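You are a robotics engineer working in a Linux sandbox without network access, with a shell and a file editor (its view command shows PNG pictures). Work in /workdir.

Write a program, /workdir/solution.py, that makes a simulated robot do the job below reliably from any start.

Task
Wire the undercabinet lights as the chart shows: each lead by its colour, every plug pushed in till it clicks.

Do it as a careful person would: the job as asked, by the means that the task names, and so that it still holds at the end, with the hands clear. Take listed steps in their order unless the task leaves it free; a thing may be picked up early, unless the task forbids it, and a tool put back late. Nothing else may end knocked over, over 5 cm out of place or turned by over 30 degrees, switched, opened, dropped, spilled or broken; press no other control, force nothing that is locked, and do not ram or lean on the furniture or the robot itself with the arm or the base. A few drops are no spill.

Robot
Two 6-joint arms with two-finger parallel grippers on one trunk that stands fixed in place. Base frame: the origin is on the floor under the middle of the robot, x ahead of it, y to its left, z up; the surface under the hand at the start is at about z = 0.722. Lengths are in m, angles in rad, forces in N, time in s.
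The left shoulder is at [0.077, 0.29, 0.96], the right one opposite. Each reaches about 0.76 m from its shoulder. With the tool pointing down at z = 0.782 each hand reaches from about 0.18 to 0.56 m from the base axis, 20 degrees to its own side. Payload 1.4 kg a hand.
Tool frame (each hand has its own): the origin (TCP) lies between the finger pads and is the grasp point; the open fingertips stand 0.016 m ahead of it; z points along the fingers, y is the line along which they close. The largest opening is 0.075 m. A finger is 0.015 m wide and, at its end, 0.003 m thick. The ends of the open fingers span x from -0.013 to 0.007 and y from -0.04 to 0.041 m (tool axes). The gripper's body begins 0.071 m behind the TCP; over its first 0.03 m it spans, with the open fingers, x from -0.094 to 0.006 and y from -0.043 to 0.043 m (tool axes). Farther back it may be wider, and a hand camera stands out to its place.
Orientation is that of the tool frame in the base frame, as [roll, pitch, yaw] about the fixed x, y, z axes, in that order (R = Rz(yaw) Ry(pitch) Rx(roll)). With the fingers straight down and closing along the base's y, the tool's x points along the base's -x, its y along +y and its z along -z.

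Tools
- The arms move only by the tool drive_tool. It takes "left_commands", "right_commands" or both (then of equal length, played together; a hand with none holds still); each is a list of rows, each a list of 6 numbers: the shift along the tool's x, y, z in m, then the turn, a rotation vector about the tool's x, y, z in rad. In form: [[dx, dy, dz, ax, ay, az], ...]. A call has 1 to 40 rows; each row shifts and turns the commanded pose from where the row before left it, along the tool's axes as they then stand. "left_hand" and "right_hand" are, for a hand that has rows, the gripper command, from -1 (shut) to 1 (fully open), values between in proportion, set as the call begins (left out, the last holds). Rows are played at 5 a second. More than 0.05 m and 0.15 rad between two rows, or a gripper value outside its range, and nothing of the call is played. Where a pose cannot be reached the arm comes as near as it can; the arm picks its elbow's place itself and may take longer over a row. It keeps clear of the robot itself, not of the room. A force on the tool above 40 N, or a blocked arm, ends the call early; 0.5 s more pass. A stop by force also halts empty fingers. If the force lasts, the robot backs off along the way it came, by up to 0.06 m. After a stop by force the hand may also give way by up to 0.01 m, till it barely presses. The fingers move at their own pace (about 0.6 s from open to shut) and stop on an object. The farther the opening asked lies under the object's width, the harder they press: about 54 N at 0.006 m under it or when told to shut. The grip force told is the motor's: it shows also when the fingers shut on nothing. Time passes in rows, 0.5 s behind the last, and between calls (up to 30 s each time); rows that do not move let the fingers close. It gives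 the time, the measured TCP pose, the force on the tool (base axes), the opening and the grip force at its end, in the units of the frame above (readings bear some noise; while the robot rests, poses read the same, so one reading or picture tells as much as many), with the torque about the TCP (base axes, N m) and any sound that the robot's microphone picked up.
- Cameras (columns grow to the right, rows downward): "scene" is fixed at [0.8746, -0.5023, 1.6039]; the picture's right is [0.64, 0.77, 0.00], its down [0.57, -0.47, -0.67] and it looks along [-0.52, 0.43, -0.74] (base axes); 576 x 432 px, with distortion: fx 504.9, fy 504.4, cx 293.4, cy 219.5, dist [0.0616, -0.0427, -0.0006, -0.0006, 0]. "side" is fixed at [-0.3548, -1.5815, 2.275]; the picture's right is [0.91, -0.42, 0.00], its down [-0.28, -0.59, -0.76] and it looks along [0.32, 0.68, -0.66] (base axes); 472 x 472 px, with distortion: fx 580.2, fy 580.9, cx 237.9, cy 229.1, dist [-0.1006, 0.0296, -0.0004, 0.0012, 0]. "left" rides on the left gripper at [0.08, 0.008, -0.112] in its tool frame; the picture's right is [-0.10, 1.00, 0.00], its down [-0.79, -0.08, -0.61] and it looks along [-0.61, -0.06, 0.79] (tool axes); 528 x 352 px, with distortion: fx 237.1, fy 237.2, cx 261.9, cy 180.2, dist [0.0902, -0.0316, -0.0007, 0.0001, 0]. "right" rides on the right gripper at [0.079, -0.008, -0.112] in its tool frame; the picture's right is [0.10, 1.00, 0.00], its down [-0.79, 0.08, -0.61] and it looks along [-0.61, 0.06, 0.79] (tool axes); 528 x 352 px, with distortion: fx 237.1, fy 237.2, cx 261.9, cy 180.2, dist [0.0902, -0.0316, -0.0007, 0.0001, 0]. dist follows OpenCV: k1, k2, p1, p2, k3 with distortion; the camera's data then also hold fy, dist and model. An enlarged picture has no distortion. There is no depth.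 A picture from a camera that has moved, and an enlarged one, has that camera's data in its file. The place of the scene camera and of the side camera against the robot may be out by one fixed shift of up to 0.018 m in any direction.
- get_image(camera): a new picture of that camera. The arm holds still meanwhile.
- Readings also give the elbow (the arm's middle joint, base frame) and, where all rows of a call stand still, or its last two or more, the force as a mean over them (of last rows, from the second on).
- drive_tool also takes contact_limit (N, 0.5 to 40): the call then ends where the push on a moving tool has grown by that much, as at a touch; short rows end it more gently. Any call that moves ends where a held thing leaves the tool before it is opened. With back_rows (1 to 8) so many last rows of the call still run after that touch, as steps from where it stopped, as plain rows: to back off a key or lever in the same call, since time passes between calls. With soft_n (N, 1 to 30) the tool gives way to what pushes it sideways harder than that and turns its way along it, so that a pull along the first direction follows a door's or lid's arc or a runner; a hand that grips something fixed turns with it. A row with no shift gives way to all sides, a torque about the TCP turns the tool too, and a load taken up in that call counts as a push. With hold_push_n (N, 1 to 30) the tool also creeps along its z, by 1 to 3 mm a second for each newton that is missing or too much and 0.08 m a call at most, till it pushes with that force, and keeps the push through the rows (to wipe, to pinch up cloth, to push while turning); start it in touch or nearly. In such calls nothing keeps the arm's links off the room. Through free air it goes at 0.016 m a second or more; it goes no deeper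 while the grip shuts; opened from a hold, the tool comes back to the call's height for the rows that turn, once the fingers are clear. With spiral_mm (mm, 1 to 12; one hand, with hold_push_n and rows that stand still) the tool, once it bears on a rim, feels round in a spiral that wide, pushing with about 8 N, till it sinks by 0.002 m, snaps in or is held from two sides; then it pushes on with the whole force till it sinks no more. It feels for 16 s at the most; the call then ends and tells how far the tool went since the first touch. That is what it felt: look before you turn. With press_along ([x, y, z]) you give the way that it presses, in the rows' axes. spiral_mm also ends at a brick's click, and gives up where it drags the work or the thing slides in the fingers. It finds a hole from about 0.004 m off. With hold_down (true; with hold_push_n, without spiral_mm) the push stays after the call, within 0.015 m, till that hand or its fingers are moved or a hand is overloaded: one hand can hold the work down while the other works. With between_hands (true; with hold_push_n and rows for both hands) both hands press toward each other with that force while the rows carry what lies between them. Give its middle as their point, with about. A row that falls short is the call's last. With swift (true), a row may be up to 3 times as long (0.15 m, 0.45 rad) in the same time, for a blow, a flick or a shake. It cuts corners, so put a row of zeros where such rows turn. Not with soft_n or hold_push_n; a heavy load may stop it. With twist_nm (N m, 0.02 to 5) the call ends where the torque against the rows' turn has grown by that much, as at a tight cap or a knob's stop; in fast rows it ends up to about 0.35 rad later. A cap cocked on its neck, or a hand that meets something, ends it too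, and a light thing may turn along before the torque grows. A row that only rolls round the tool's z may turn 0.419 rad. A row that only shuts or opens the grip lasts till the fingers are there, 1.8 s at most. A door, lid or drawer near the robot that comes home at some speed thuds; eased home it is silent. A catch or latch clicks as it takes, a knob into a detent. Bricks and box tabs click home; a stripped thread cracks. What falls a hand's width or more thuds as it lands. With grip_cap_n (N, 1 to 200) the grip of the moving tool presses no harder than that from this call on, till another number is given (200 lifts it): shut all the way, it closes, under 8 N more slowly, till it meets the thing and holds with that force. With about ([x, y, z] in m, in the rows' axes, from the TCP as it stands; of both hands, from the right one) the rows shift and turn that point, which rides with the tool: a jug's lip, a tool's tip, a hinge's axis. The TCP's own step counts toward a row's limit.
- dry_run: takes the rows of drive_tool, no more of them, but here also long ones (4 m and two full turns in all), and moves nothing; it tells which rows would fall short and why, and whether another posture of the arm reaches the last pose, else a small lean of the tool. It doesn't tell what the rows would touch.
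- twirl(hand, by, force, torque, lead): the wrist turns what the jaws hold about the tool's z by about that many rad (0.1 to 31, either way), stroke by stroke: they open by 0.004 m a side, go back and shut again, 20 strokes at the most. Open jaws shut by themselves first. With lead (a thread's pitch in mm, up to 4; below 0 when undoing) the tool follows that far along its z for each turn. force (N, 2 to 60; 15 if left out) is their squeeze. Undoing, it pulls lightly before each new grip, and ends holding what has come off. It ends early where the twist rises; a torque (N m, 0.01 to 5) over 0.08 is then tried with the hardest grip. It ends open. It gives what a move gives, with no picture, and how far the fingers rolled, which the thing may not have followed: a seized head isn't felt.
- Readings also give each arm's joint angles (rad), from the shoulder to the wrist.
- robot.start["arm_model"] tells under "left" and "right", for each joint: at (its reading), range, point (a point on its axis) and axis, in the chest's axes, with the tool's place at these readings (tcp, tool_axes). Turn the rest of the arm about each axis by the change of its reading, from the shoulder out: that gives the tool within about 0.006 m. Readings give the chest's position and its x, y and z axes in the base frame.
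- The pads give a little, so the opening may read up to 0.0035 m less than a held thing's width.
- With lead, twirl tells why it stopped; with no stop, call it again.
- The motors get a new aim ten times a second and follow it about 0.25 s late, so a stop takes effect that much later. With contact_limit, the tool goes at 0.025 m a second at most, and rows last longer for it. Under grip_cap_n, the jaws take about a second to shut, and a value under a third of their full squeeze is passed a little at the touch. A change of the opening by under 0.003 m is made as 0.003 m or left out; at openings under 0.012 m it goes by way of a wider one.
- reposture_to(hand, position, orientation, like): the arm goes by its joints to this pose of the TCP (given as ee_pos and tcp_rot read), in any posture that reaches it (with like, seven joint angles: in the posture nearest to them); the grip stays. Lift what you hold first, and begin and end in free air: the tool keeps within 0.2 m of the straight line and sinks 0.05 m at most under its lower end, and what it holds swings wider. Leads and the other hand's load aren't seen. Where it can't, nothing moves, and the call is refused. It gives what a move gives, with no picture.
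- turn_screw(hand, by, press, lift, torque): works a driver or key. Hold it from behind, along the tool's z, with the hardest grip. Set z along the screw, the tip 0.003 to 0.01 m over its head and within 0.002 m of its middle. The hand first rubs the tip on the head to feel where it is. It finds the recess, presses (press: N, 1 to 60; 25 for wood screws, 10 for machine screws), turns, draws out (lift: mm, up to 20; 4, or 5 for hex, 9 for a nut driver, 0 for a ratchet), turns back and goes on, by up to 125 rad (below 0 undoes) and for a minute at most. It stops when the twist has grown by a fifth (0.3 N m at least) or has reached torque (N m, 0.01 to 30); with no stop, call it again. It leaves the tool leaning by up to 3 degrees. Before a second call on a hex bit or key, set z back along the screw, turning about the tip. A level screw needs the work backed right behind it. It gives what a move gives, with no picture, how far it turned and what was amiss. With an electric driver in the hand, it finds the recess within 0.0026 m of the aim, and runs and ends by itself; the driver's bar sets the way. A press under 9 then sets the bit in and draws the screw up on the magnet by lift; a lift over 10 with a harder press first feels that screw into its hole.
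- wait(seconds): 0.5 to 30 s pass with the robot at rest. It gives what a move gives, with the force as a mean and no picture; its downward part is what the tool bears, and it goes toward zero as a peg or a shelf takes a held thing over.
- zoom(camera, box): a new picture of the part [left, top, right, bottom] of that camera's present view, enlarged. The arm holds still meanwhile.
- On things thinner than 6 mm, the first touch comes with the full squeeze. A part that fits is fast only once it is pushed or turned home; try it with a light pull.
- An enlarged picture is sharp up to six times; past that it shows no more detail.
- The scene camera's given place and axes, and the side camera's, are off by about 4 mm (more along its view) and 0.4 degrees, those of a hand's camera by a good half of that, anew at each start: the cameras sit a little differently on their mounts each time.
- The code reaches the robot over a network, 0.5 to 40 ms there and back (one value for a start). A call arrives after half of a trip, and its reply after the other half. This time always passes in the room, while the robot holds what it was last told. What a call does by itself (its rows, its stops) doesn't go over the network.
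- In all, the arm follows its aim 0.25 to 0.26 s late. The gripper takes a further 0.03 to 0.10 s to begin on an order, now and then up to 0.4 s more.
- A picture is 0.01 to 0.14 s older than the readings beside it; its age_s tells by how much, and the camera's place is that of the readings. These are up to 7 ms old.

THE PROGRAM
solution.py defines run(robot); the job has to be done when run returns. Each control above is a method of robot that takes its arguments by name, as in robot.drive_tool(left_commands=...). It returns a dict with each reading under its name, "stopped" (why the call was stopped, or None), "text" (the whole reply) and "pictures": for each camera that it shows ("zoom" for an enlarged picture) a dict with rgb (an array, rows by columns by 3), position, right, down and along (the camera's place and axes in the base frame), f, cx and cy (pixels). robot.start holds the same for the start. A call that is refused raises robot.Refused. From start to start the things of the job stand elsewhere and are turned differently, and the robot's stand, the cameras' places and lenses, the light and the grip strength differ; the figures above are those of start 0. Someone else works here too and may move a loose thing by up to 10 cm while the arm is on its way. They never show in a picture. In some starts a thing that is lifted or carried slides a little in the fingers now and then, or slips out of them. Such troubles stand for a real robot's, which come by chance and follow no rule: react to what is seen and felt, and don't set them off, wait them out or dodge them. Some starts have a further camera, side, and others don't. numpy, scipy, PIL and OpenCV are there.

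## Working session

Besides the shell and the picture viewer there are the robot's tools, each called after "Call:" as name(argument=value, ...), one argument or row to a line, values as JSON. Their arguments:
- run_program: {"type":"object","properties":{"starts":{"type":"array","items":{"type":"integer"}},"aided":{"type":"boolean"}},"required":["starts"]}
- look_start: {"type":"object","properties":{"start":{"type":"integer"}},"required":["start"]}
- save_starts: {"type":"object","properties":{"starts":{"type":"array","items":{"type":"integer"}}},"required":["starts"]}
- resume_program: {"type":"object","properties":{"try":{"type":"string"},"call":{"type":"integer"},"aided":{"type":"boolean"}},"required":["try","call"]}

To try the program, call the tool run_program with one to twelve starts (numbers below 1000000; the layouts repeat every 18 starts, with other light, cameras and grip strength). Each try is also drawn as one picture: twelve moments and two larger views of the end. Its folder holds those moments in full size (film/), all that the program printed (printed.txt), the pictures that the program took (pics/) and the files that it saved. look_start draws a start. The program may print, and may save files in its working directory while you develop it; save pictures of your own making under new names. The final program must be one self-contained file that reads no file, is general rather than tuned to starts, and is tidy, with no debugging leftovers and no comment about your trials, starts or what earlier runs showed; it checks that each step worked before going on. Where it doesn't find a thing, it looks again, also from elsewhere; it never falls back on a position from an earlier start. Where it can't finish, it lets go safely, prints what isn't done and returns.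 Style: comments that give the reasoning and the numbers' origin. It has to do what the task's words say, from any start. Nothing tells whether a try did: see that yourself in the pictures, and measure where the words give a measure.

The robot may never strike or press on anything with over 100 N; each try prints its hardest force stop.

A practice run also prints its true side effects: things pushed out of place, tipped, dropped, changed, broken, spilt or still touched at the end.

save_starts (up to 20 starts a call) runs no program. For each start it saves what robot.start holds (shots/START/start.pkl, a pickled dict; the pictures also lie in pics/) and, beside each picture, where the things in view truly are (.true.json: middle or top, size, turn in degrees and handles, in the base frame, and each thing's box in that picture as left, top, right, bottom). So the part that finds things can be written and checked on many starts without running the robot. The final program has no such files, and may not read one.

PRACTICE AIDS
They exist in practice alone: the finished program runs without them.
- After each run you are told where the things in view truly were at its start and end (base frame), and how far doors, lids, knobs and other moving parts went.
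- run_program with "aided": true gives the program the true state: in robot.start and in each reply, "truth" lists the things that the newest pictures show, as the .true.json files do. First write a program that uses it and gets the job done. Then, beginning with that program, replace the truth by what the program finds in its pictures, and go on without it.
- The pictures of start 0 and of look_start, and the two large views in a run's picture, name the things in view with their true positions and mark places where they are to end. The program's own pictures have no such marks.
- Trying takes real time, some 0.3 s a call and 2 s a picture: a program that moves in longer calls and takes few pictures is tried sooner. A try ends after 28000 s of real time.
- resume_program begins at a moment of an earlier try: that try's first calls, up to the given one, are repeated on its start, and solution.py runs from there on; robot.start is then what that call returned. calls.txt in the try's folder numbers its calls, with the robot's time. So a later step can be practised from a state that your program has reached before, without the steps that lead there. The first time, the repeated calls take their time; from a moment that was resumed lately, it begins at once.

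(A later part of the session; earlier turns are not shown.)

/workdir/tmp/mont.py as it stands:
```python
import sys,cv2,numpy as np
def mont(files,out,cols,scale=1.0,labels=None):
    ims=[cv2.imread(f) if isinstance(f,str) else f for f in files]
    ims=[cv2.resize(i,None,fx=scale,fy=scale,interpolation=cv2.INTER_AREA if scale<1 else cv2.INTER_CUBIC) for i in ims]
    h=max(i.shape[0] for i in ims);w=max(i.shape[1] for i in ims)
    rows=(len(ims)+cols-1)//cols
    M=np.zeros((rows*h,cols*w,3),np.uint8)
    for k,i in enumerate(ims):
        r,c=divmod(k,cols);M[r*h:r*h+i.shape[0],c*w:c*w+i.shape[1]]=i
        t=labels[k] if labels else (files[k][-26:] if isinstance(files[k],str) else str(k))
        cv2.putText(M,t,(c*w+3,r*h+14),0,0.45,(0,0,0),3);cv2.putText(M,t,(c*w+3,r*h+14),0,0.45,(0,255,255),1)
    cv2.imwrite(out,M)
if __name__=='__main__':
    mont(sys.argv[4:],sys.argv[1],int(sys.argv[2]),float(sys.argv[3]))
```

View /workdir/tmp/m1.png

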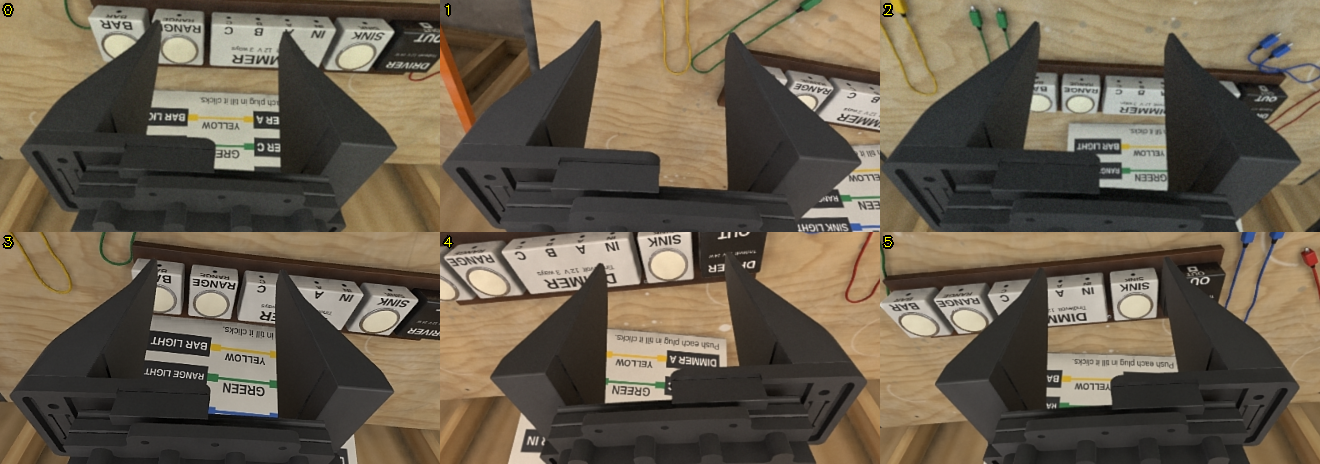

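```bash
cd /workdir && ls && ls runs dev tmp && cat tmp/a.py && cat solution.py
```

```text
dev
pics
runs
shots
solution.py
start0
tmp
dev:
base0.py
base1.py
track0.py

runs:
002_start0
003_start0
004_start0
006_start0

tmp:
a.py
b.py
boards.pkl
c.py
c2.py
d.py
m1.png
m2.png
mont.py
poses.pkl
poses2.pkl
reach.py
import sys,json;sys.path.insert(0,'dev');sys.path.insert(0,'tmp')
from base1 import *
from mont import mont
l=pickle.load(open('runs/005_start0/log.pkl','rb'))
idx=[0,1,2,4,10,14,16,18,20]
mont([l[i][2]['rgb'][...,::-1] for i in idx],'tmp/m1.png',3,1.0,[str(i) for i in idx])
import numpy as np, cv2, math, pickle
from scipy.spatial.transform import Rotation as Rot
np.set_printoptions(precision=4,suppress=True,linewidth=200)
def rpy(a): return Rot.from_euler('xyz',a).as_matrix()
def rv(v): return cv2.Rodrigues(np.asarray(v,float))[0]
def vr(R): return Rot.from_matrix(R).as_rotvec()
FLIP=np.diag([-1.,1,-1])
def down(heading=0.,pitch=0.,roll=0.):
    return rv([0,0,heading])@rv([roll,0,0])@rv([0,-pitch,0])@FLIP
def angles(R):
    h,r,p=Rot.from_matrix(R@FLIP).as_euler('ZXY'); return np.array([h,-p,r])
def Kof(pic): return np.array([[pic['f'],0,pic['cx']],[0,pic.get('fy',pic['f']),pic['cy']],[0,0,1]])
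def ray(pic,uv):
    uv=np.asarray(uv,float).reshape(-1,1,2)
    n=cv2.undistortPoints(uv,Kof(pic),np.array(pic.get('dist',[0]*5),float)).reshape(-1,2)
    return n[:,:1]*pic['right']+n[:,1:]*pic['down']+pic['along']
def onz(pic,uv,z):
    d=ray(pic,uv); return pic['position']+d*((z-pic['position'][2])/d[:,2:])
def proj(pic,P):
    P=np.asarray(P,float).reshape(-1,3)-pic['position']
    c=np.stack([P@pic['right'],P@pic['down'],P@pic['along']],1)
    return cv2.projectPoints(c,np.zeros(3),np.zeros(3),Kof(pic),np.array(pic.get('dist',[0]*5),float))[0].reshape(-1,2)
class Kin:
    def __init__(s,start,side):
        m=start['arm_model'][side]; k=[0,1,3,4,5,6]
        s.at=np.array(m['at'])[k]; s.rng=np.array(m['range'])[k]; s.pt=np.array(m['point'])[k]+start['chest position']; s.ax=np.array(m['axis'])[k]
        s.ax/=np.linalg.norm(s.ax,axis=1)[:,None]
        s.tcp=np.array(m['tcp'])+start['chest position']; s.R0=Rot.from_matrix(np.array(m['tool_axes']).T).as_matrix()
    def fk(s,q):
        R=np.eye(3);t=np.zeros(3);A=[];P=[]
        for a,p,d in zip(s.ax,s.pt,q-s.at):
            A.append(R@a);P.append(R@p+t); Rj=rv(a*d); t=t+R@(p-Rj@p); R=R@Rj
        p=R@s.tcp+t; A=np.array(A);P=np.array(P)
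        return p,R@s.R0,np.vstack([np.cross(A,p-P).T,A.T])
    def ik(s,p,R,q=None):
        q=s.at.copy() if q is None else q.copy()
        for _ in range(40):
            pp,RR,J=s.fk(q); e=np.r_[p-pp,cv2.Rodrigues(R@RR.T)[0].ravel()]
            if np.abs(e).max()<1e-4: return q
            d=np.linalg.solve(J.T@J+1e-5*np.eye(6),J.T@e); q+=d*min(1,0.5/np.abs(d).max())
        return None
    def margin(s,q): return -9 if q is None else float(np.minimum(q-s.rng[:,0],s.rng[:,1]-q).min())
class H:
    def __init__(s,robot,side):
        s.r=robot;s.side=side;s.upd(robot.start);s.verbose=True
    def upd(s,o):
        s.o=o
        s.p=np.array(o[s.side+'_ee_pos']);s.R=rpy(o[s.side+'_tcp_rot']);s.q=np.array(o[s.side+'_joint angles'])[[0,1,3,4,5,6]]
    def rows(s,way,step=0.03,astep=0.13):
        rows=[];p0=s.p;a0=angles(s.R);Rk=s.R
        for p,a in way:
            p=np.array(p,float);a=np.array(list(a)+[0]*(3-len(a)),float)
            n=max(1,int(math.ceil(max(np.linalg.norm(p-p0)/step,np.linalg.norm(a-a0)/astep))))
            for k in range(1,n+1):
                Rn=down(*(a0+(a-a0)*k/n)); rows.append([float(x) for x in list(Rk.T@(p-p0)/n)+list(vr(Rk.T@Rn))]);Rk=Rn
            p0,a0=p,a
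        return rows
    def drive(s,rows,**kw):
        if 'grip' in kw: kw[s.side+'_hand']=kw.pop('grip')
        o=s.r.drive_tool(**{s.side+'_commands':rows},**kw); s.upd(o)
        return o
    def extra(s):
        return ' / '.join(l for l in s.o['text'].split('\n') if not l.startswith(('left_','right_','chest','time_s','left joints','right joints')))
    def go(s,p,a=None,step=0.03,hold=0,**kw):
        a=angles(s.R) if a is None else a
        rows=s.rows([(p,a)],step)+[[0.]*6]*hold
        while rows: o=s.drive(rows[:40],**kw); rows=rows[40:]
        R=down(*a)
        if s.verbose: print(s.side,'t',o['time_s'],'cmd',np.array(p),np.round(np.degrees(a)),'err',np.round((s.p-p)*1e3,1),np.round(np.degrees(vr(s.R@R.T)),2),'F',o[s.side+'_contact_force'],'w',o[s.side+'_width'],s.extra())
        return o
def run(robot):
    log=[]
    L=H(robot,'left');R=H(robot,'right');L.verbose=R.verbose=False
    sc=robot.start['pictures']['scene']
    def snap(h,zoom=None,full=True):
        if full: o=robot.get_image(camera=h.side); log.append((h.side,h.o,o['pictures'][h.side]))
        if zoom:
            o=robot.zoom(camera=h.side,box=zoom); log.append((h.side,h.o,o['pictures']['zoom']))
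    L.go([0.3,0.42,0.95],[0,0])
    for a in ([0.87,0,0.85],[0.87,0,-0.6],[-0.7,0.85,0]):
        R.go([0.42,-0.2,0.88],a,grip=-0.63,hold=3);R.go([0.42,-0.2,0.88],a)
        u=proj(sc,R.p-0.025*R.R[:,2])[0]
        o=robot.zoom(camera='scene',box=[int(u[0]-48),int(u[1]-36),int(u[0]+48),int(u[1]+36)]); log.append(('scene',R.o,o['pictures']['zoom']))
    R.go([0.33,-0.25,0.88],[0,0])
    for g in (1,0.3,-0.2,-0.63,-1):
        R.go([0.30,-0.1,0.80],[0,0],grip=g,hold=3); snap(R,[174,120,350,238])
    R.go([0.33,-0.25,0.85],[0,0],grip=0)
    for p,a in (([0.275,-0.28,0.79],[0.4,-0.1]),([0.27,-0.27,0.78],[1.9,0.0]),([0.26,-0.28,0.78],[-1.2,0.5]),([0.25,-0.42,0.79],[-0.3,-0.3])):
        R.go(p,a,hold=3); snap(R,[174,70,350,188])
    R.go([0.3,-0.42,0.95],[0,0])
    pickle.dump(log,open('log.pkl','wb'))
```

```bash
cd /workdir && cat dev/base1.py && cat dev/track0.py && cat tmp/c2.py && cat tmp/mont.py
```

```text
import numpy as np, cv2, math, pickle
from scipy.spatial.transform import Rotation as Rot
np.set_printoptions(precision=4,suppress=True,linewidth=200)
def rpy(a): return Rot.from_euler('xyz',a).as_matrix()
def rv(v): return cv2.Rodrigues(np.asarray(v,float))[0]
def vr(R): return Rot.from_matrix(R).as_rotvec()
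FLIP=np.diag([-1.,1,-1])
def down(heading=0.,pitch=0.,roll=0.):
    return rv([0,0,heading])@rv([roll,0,0])@rv([0,-pitch,0])@FLIP
def angles(R):
    h,r,p=Rot.from_matrix(R@FLIP).as_euler('ZXY'); return np.array([h,-p,r])
def Kof(pic): return np.array([[pic['f'],0,pic['cx']],[0,pic.get('fy',pic['f']),pic['cy']],[0,0,1]])
def ray(pic,uv):
    uv=np.asarray(uv,float).reshape(-1,1,2)
    n=cv2.undistortPoints(uv,Kof(pic),np.array(pic.get('dist',[0]*5),float)).reshape(-1,2)
    return n[:,:1]*pic['right']+n[:,1:]*pic['down']+pic['along']
def onz(pic,uv,z):
    d=ray(pic,uv); return pic['position']+d*((z-pic['position'][2])/d[:,2:])
def proj(pic,P):
    P=np.asarray(P,float).reshape(-1,3)-pic['position']
    c=np.stack([P@pic['right'],P@pic['down'],P@pic['along']],1)
    return cv2.projectPoints(c,np.zeros(3),np.zeros(3),Kof(pic),np.array(pic.get('dist',[0]*5),float))[0].reshape(-1,2)
class Kin:
    def __init__(s,start,side):
        m=start['arm_model'][side]; k=[0,1,3,4,5,6]
        s.at=np.array(m['at'])[k]; s.rng=np.array(m['range'])[k]; s.pt=np.array(m['point'])[k]+start['chest position']; s.ax=np.array(m['axis'])[k]
        s.ax/=np.linalg.norm(s.ax,axis=1)[:,None]
        s.tcp=np.array(m['tcp'])+start['chest position']; s.R0=Rot.from_matrix(np.array(m['tool_axes']).T).as_matrix()
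    def fk(s,q):
        R=np.eye(3);t=np.zeros(3);A=[];P=[]
        for a,p,d in zip(s.ax,s.pt,q-s.at):
            A.append(R@a);P.append(R@p+t); Rj=rv(a*d); t=t+R@(p-Rj@p); R=R@Rj
        p=R@s.tcp+t; A=np.array(A);P=np.array(P)
        return p,R@s.R0,np.vstack([np.cross(A,p-P).T,A.T])
    def ik(s,p,R,q=None):
        q=s.at.copy() if q is None else q.copy()
        for _ in range(40):
            pp,RR,J=s.fk(q); e=np.r_[p-pp,cv2.Rodrigues(R@RR.T)[0].ravel()]
            if np.abs(e).max()<1e-4: return q
            d=np.linalg.solve(J.T@J+1e-5*np.eye(6),J.T@e); q+=d*min(1,0.5/np.abs(d).max())
        return None
    def margin(s,q): return -9 if q is None else float(np.minimum(q-s.rng[:,0],s.rng[:,1]-q).min())
class H:
    def __init__(s,robot,side):
        s.r=robot;s.side=side;s.upd(robot.start);s.verbose=True
    def upd(s,o):
        s.o=o
        s.p=np.array(o[s.side+'_ee_pos']);s.R=rpy(o[s.side+'_tcp_rot']);s.q=np.array(o[s.side+'_joint angles'])[[0,1,3,4,5,6]]
    def rows(s,way,step=0.03,astep=0.13):
        rows=[];p0=s.p;a0=angles(s.R);Rk=s.R
        for p,a in way:
            p=np.array(p,float);a=np.array(list(a)+[0]*(3-len(a)),float)
            n=max(1,int(math.ceil(max(np.linalg.norm(p-p0)/step,np.linalg.norm(a-a0)/astep))))
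            for k in range(1,n+1):
                Rn=down(*(a0+(a-a0)*k/n)); rows.append([float(x) for x in list(Rk.T@(p-p0)/n)+list(vr(Rk.T@Rn))]);Rk=Rn
            p0,a0=p,a
        return rows
    def drive(s,rows,**kw):
        if 'grip' in kw: kw[s.side+'_hand']=kw.pop('grip')
        o=s.r.drive_tool(**{s.side+'_commands':rows},**kw); s.upd(o)
        return o
    def extra(s):
        return ' / '.join(l for l in s.o['text'].split('\n') if not l.startswith(('left_','right_','chest','time_s','left joints','right joints')))
    def go(s,p,a=None,step=0.03,hold=0,**kw):
        a=angles(s.R) if a is None else a
        rows=s.rows([(p,a)],step)+[[0.]*6]*hold
        while rows: o=s.drive(rows[:40],**kw); rows=rows[40:]
        R=down(*a)
        if s.verbose: print(s.side,'t',o['time_s'],'cmd',np.array(p),np.round(np.degrees(a)),'err',np.round((s.p-p)*1e3,1),np.round(np.degrees(vr(s.R@R.T)),2),'F',o[s.side+'_contact_force'],'w',o[s.side+'_width'],s.extra())
        return o
from base1 import *
SH=dict(depth=0.084,top=0.048,r=0.003,t=0.012,bot=0.012,bx0=-0.022,bx1=0.13,by0=-0.281,by1=0.297,dim=0.096,lw=0.076,gap=0.012,drv=0.09,pitch=0.047,hz=0.025,hr=0.0035,lx=0.053,lr=0.026,lz=0.051,outy=0.241,br=0.001)
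def boxes(S):
    d,l,g=S['dim'],S['lw'],S['gap']
    ys=[(-d,d),(d+g,d+g+l),(-d-g-l,-d-g),(-d-2*g-2*l,-d-2*g-l),(d+2*g+l,d+2*g+l+S['drv'])]
    B=[(np.array([0,a,S['bot']]),np.array([S['depth'],b,S['top']]),S['r']) for a,b in ys]
    B.append((np.array([S['bx0'],S['by0'],0]),np.array([S['bx1'],S['by1'],S['t']]),S['br']))
    return B
def holes(S):
    B=boxes(S);c=lambda i:(B[i][0][1]+B[i][1][1])/2
    return [S['outy'],c(1),1.5*S['pitch'],.5*S['pitch'],-.5*S['pitch'],-1.5*S['pitch'],c(2),c(3)]
def outline(lo,hi,r,eye,counts=None,step=0.005):
    P=[];N=[]
    a,b=lo+r,hi-r
    for k in range(3):
        i,j=(k+1)%3,(k+2)%3
        n=counts[k] if counts is not None else max(2,int((b[k]-a[k])/step))
        for si in (-1,1):
            for sj in (-1,1):
                p=np.zeros((n,3));p[:,k]=a[k]+(b[k]-a[k])*(np.arange(n)+.5)/n
                p[:,i]=b[i] if si>0 else a[i];p[:,j]=b[j] if sj>0 else a[j]
                vi,vj=(eye[i]-p[0,i])*si,(eye[j]-p[0,j])*sj
                nn=np.zeros(3)
                if vi*vj<0:
                    nn[i],nn[j]=si*abs(vj),sj*abs(vi);nn/=np.linalg.norm(nn)
                P.append(p+r*nn);N.append(np.tile(nn,(n,1)))
    return np.vstack(P),np.vstack(N)
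CNT=[[int((hi[k]-lo[k])/0.005) for k in range(3)] for lo,hi,r in boxes(SH)]
def model(S,eye):
    P=[];N=[];kind=[];own=[]
    for k,(lo,hi,r) in enumerate(boxes(S)):
        p,n=outline(lo,hi,r,eye,CNT[k]);P.append(p);N.append(n);kind+=[0 if k<4 else 1]*len(p);own+=[k]*len(p)
    a=np.arange(16)*np.pi/8
    for k,y in enumerate(holes(S)):
        n=np.stack([0*a,np.cos(a),np.sin(a)],1);P.append(np.array([-1e-4,y,S['hz']])+S['hr']*n);N.append(n*(eye[0]<-0.04));kind+=[2]*16;own+=[-1]*16
    a=np.arange(32)*np.pi/16
    for k in (1,6,7):
        n=np.stack([np.cos(a),np.sin(a),0*a],1);P.append(np.array([S['lx'],holes(S)[k],S['lz']])+S['lr']*n);N.append(n);kind+=[3]*32;own+=[-1]*32
    return np.vstack(P),np.vstack(N),np.array(kind),np.array(own)
def hidden(P,eye,B,own,grow=0.001):
    h=np.zeros(len(P),bool);d=eye-P
    d=np.where(np.abs(d)<1e-9,1e-9,d)
    for k,(lo,hi,r) in enumerate(B):
        t0,t1=(lo+grow-P)/d,(hi-grow-P)/d
        tin,tout=np.minimum(t0,t1).max(1),np.maximum(t0,t1).min(1)
        h|=(tin<tout)&(tout>0)&(own!=k)
    return h
class View:
    def __init__(s,pic,tool=None,width=None):
        s.K=Kof(pic); rgb=pic['rgb']
        if 'dist' in pic: rgb=cv2.undistort(rgb,s.K,np.array(pic['dist'],float))
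        s.rgb=rgb; f=rgb.astype(np.float32)+8
        s.gray=np.log(f.mean(2)); s.yel=np.log(f[...,0]/f[...,2])*3
        s.R=Rot.from_matrix(np.stack([pic['right'],pic['down'],pic['along']],1)).as_matrix(); s.p=np.array(pic['position'])
        s.mask=np.zeros(rgb.shape[:2],np.uint8)
        if tool is not None:
            w=width/2
            parts=[[[x,sg*(w+y),z] for x,y,z in [(0.007,-0.001,0.018),(0.007,0.005,0.018),(-0.013,0,0.018),(-0.013,0.005,0.018),(0.008,-0.001,-0.05),(0.008,0.032,-0.05),(-0.06,-0.001,-0.05),(-0.06,0.032,-0.05)]] for sg in (-1,1)]
            parts.append([[x,y,z] for x in (0.008,-0.09) for y in (-max(0.046,w+0.03),max(0.046,w+0.03)) for z in (-0.05,-0.13)])
            for q in parts:
                u=s.px(np.array(q)@tool[1].T+tool[0],s.R,s.p); cv2.fillConvexPoly(s.mask,cv2.convexHull(np.round(u).astype(np.int32)),1)
            s.mask=cv2.dilate(s.mask,np.ones((7,7),np.uint8))
    def px(s,P,R,p):
        c=(P-p)@R; return c[:,:2]/np.maximum(c[:,2:],1e-3)*[s.K[0,0],s.K[1,1]]+s.K[:2,2]
def search(v,S,R,p,rng,use):
    P,N,kind,own=model(S,p)
    u=v.px(P,R,p);H_,W=v.mask.shape
    ok=(np.abs(N).sum(1)>0)&~hidden(P,p,boxes(S),own)&(u[:,0]>4)&(u[:,0]<W-5)&(u[:,1]>4)&(u[:,1]<H_-5)&np.isin(kind,use)&(((P-p)@R)[:,2]>0.02)
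    idx=np.where(ok)[0]; idx=idx[v.mask[u[idx,1].astype(int),u[idx,0].astype(int)]==0]
    # image normal from tangent
    T=np.zeros_like(P)
    T[kind<2]=np.cross(N,P-p)[kind<2]; 
    ax=np.abs(N)<1e-12
    T[kind<2]=ax[kind<2]*1.0
    T[kind==2]=np.cross(N[kind==2],[1,0,0]);T[kind==3]=np.cross(N[kind==3],[0,0,1])
    u=u[idx];t=v.px(P[idx]+1e-4*T[idx],R,p)-u;n=np.stack([t[:,1],-t[:,0]],1);n/=np.linalg.norm(n,axis=1)[:,None]+1e-12
    n*=np.sign(((v.px(P[idx]+1e-4*N[idx],R,p)-u)*n).sum(1))[:,None]
    o=np.arange(-rng-1,rng+1.01,0.5);q=(u[:,None]+o[None,:,None]*n[:,None]).astype(np.float32)
    g=cv2.remap(v.gray,q[...,0],q[...,1],cv2.INTER_LINEAR,borderMode=cv2.BORDER_REPLICATE);g=np.exp(g/2)/5
    y=cv2.remap(v.yel,q[...,0],q[...,1],cv2.INTER_LINEAR,borderMode=cv2.BORDER_REPLICATE)
    k=kind[idx][:,None]
    pr=np.where(k==0,-g,np.where(k==3,-y,g))
    d=pr[:,3:]-pr[:,:-3];oo=(o[3:]+o[:-3])/2
    sc=d*np.exp(-0.5*(oo/rng)**2);sc[:,0]=sc[:,-1]=-9
    b=sc.argmax(1);r=np.arange(len(b));d0,d1,d2=d[r,b-1],d[r,b],d[r,b+1]
    good=(d1>0.12)&(d1>=d0)&(d1>=d2)
    off=oo[b]+0.25*(d0-d2)/np.minimum(d0-2*d1+d2,-1e-6)
    return idx[good],(u+off[:,None]*n)[good],n[good],len(idx)
def fit(v,S,R,p,sched=((14,(0,1)),(10,(0,1)),(6,(0,1,3)),(4,(0,1,2,3)),(2.5,(0,1,2,3)),(2,(0,1,2,3))),zoom=1):
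    for rng,use in sched:
        rng=rng*zoom
        idx,m,n,tot=search(v,S,R,p,rng,use)
        if len(idx)<12: return R,p,None
        for it in range(6):
            P=model(S,p)[0][idx]
            res=lambda x:((v.px(P,R@rv(x[3:]),p+x[:3])-m)*n).sum(1)
            r0=res(np.zeros(6));J=np.stack([(res(np.eye(6)[k]*1e-5)-r0)/1e-5 for k in range(6)],1)
            c=max(0.5*zoom,rng/4);w=1/(1+(r0/c)**2)**2
            A=J.T@(J*w[:,None])+np.diag([1e4]*3+[400]*3)*c*c
            x=-np.linalg.solve(A,J.T@(w*r0));R=R@rv(x[3:]);p=p+x[:3]
    return R,p,(idx,m,n,r0,tot)
def draw(v,S,R,p,info,s=2):
    im=cv2.resize(v.rgb[...,::-1],None,fx=s,fy=s,interpolation=cv2.INTER_CUBIC)
    P,N,kind,own=model(S,p);ok=(np.abs(N).sum(1)>0)&~hidden(P,p,boxes(S),own)
    inl=np.zeros(len(P),bool)
    if info: inl[info[0][np.abs(info[3])<1]]=True
    for q,i in zip(v.px(P[ok],R,p),inl[ok]):
        if np.abs(q).max()<5000: cv2.circle(im,tuple(np.round((q+.5)*s-.5).astype(int).tolist()),1,(0,255,0) if i else (0,0,255),-1)
    cs,_=cv2.findContours(cv2.resize(v.mask,None,fx=s,fy=s),cv2.RETR_LIST,cv2.CHAIN_APPROX_SIMPLE);cv2.drawContours(im,cs,-1,(255,255,0),1)
    return im
def render(v,S,R,p,k,pad):
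    h,w=v.mask.shape; im=np.zeros((h//k+2*pad,w//k+2*pad),np.float32)
    def poly(P,val):
        P=np.array(P,float); 
        u=(v.px(P,R,p)+.5)/k-.5+pad
        cv2.fillConvexPoly(im,cv2.convexHull(np.round(np.clip(u,-3000,3000)*8).astype(np.int32)),val,shift=3)
    def box(lo,hi,val):
        P=np.array([[x,y,z] for x in np.linspace(lo[0],hi[0],3) for y in np.linspace(lo[1],hi[1],12) for z in (lo[2],hi[2])])
        P=P[((P-p)@R)[:,2]>0.03]
        if len(P)>2: poly(P,val)
    B=boxes(S)
    box(B[5][0]-[0.04,0.04,0],B[5][1]+[0.03,0.04,-S['t']],0.55); box(B[5][0],B[5][1],0.2)
    for i in sorted(range(5),key=lambda i:-abs((B[i][0][1]+B[i][1][1])/2-p[1])):
        lo,hi,r=B[i]; box(lo,hi,0.2 if i==4 else 0.5)
        if i<4:
            box(lo,[lo[0],hi[1],hi[2]],0.9) if p[0]<0 else None; box([lo[0],lo[1],hi[2]],hi,1.0)
    return im
def coarse(v,S,R,p,reach=0.25):
    k=max(1,int(round(v.K[0,0]/60)));pad=int(reach*v.K[0,0]/k)
    h,w=v.mask.shape;sz=(w//k,h//k)
    I=cv2.resize(v.rgb[...,2].astype(np.float32)/255,sz,interpolation=cv2.INTER_AREA);M=(cv2.resize(v.mask.astype(np.float32)+(v.rgb.max(2)==0),sz,interpolation=cv2.INTER_AREA)<0.1).astype(np.float32)
    out=[]
    for spin in (-0.08,-0.04,0,0.04,0.08):
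      for dz in (-0.02,0,0.02):
        R1=R@rv([0,0,spin]);p1=p+R[:,2]*dz
        T=render(v,S,R1,p1,k,pad);W=(T>0).astype(np.float32)
        c=lambda a,b:cv2.matchTemplate(a,b,cv2.TM_CCORR)
        n=c(W,M)+1e-6;st,si=c(T,M),c(W,I*M)
        ncc=(c(T,I*M)-st*si/n)/np.sqrt(np.maximum((c(T*T,M)-st*st/n)*(c(W,I*I*M)-si*si/n),1e-3))
        ncc*=np.minimum(1,n/(0.5*n[pad,pad]+1))
        j,i=np.unravel_index(ncc.argmax(),ncc.shape)
        du,dv=(i-pad)*k/v.K[0,0],(j-pad)*k/v.K[0,0]
        out.append((ncc.max(),R1@rv([-dv,du,0]),p1))
    out.sort(key=lambda a:-a[0]);return out
exec(open('tmp/c.py').read().split("def res(")[0])
D=[d for d in D if d[0]!=14]
def res(x,use,show=False):
    out=[];Rb=np.eye(3);O=np.array([0.4285,0.003,0.722])
    x=x*use
    for i,side,q,p,R,J,cp,cR,po,F in D:
        y=x[:27] if side=='left' else x[27:]
        dq=y[:6]+y[6:12]*J[2]*[0,1,1,1,1,1]
        p0,R0,_=K[side].fk(q);p1,R1,_=K[side].fk(q+dq)
        Rs=rv(y[24:27]);b=np.array([0.06,0.3 if side=='left' else -0.3,0.92])
        p1=b+Rs@(p1-b);R1=Rs@R1
        dR=R1@rv(y[21:24])@R0.T;tp=p+p1-p0+y[18:21]
        cp1=tp+dR@(cp-p)+R1@y[12:15];cR1=dR@cR@rv(y[15:18])
        Rm=Rb@po[0];pm=Rb@po[1]+O
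        tm=pm+Rm@cR1.T@(tp-cp1)
        e=np.r_[(tm-tp)*1e3,np.degrees(vr(Rm@cR1.T))];out+=list(e/[1,1,1,.3,.3,.3])
        if show: print(i,side,np.round(e,1),'raw tcp err',np.round((tm-p)*1e3,1),np.round(np.degrees(vr(R.T@Rm@cR.T@R)),1))
    for y in (x[:27],x[27:]): out+=list(y[:6]/0.06)+list(y[6:12]/0.1)+list(y[12:15]/0.002)+list(y[15:18]/0.005)+list(y[18:21]/0.01)+list(y[21:24]/0.06)+list(y[24:27]/0.02)
    return np.array(out)
for name,u in dict(joint=[1,0,0,0,0],jsag=[1,1,0,0,0],jbase=[1,1,1,0,0],tool=[0,1,1,1,0],jtool=[1,1,0,1,0],all=[1,1,1,1,1]).items():
    use=np.tile(np.r_[[u[0]]*6,[u[1]]*6,[1]*6,[u[2]]*3,[u[3]]*3,[u[4]]*3],2)
    r=least_squares(res,np.zeros(54),args=(use,),loss='soft_l1');x=r.x*use
    print(name,round(r.cost,1));
    for y in (x[:27],x[27:]): print('  ',*[np.round(a,1) for a in (np.degrees(y[:6]),np.degrees(y[6:12]),y[12:15]*1e3,y[18:21]*1e3,np.degrees(y[21:24]),np.degrees(y[24:]))])
res(x,use,True)
import sys,cv2,numpy as np
def mont(files,out,cols,scale=1.0,labels=None):
    ims=[cv2.imread(f) if isinstance(f,str) else f for f in files]
    ims=[cv2.resize(i,None,fx=scale,fy=scale,interpolation=cv2.INTER_AREA if scale<1 else cv2.INTER_CUBIC) for i in ims]
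    h=max(i.shape[0] for i in ims);w=max(i.shape[1] for i in ims)
    rows=(len(ims)+cols-1)//cols
    M=np.zeros((rows*h,cols*w,3),np.uint8)
    for k,i in enumerate(ims):
        r,c=divmod(k,cols);M[r*h:r*h+i.shape[0],c*w:c*w+i.shape[1]]=i
        t=labels[k] if labels else (files[k][-26:] if isinstance(files[k],str) else str(k))
        cv2.putText(M,t,(c*w+3,r*h+14),0,0.45,(0,0,0),3);cv2.putText(M,t,(c*w+3,r*h+14),0,0.45,(0,255,255),1)
    cv2.imwrite(out,M)
if __name__=='__main__':
    mont(sys.argv[4:],sys.argv[1],int(sys.argv[2]),float(sys.argv[3]))
```

```bash
cd /workdir && sed -i 's/005_start0/006_start0/' tmp/a.py && python3 tmp/a.py && python3 -c "
import pickle
S,p,g=pickle.load(open('tmp/poses2.pkl','rb'))
print({k:round(float(v),4) for k,v in S.items()})"
```

```text
{'depth': 0.0862, 'top': 0.0555, 'r': 0.0042, 't': 0.0168, 'bot': 0.0178, 'bx0': -0.0193, 'bx1': 0.1297, 'by0': -0.2781, 'by1': 0.292, 'dim': 0.095, 'lw': 0.0762, 'gap': 0.0118, 'drv': 0.0894, 'pitch': 0.046, 'hz': 0.0351, 'hr': 0.0031, 'lx': 0.0524, 'lr': 0.0302, 'lz': 0.0572, 'outy': 0.2397, 'br': 0.001}
```

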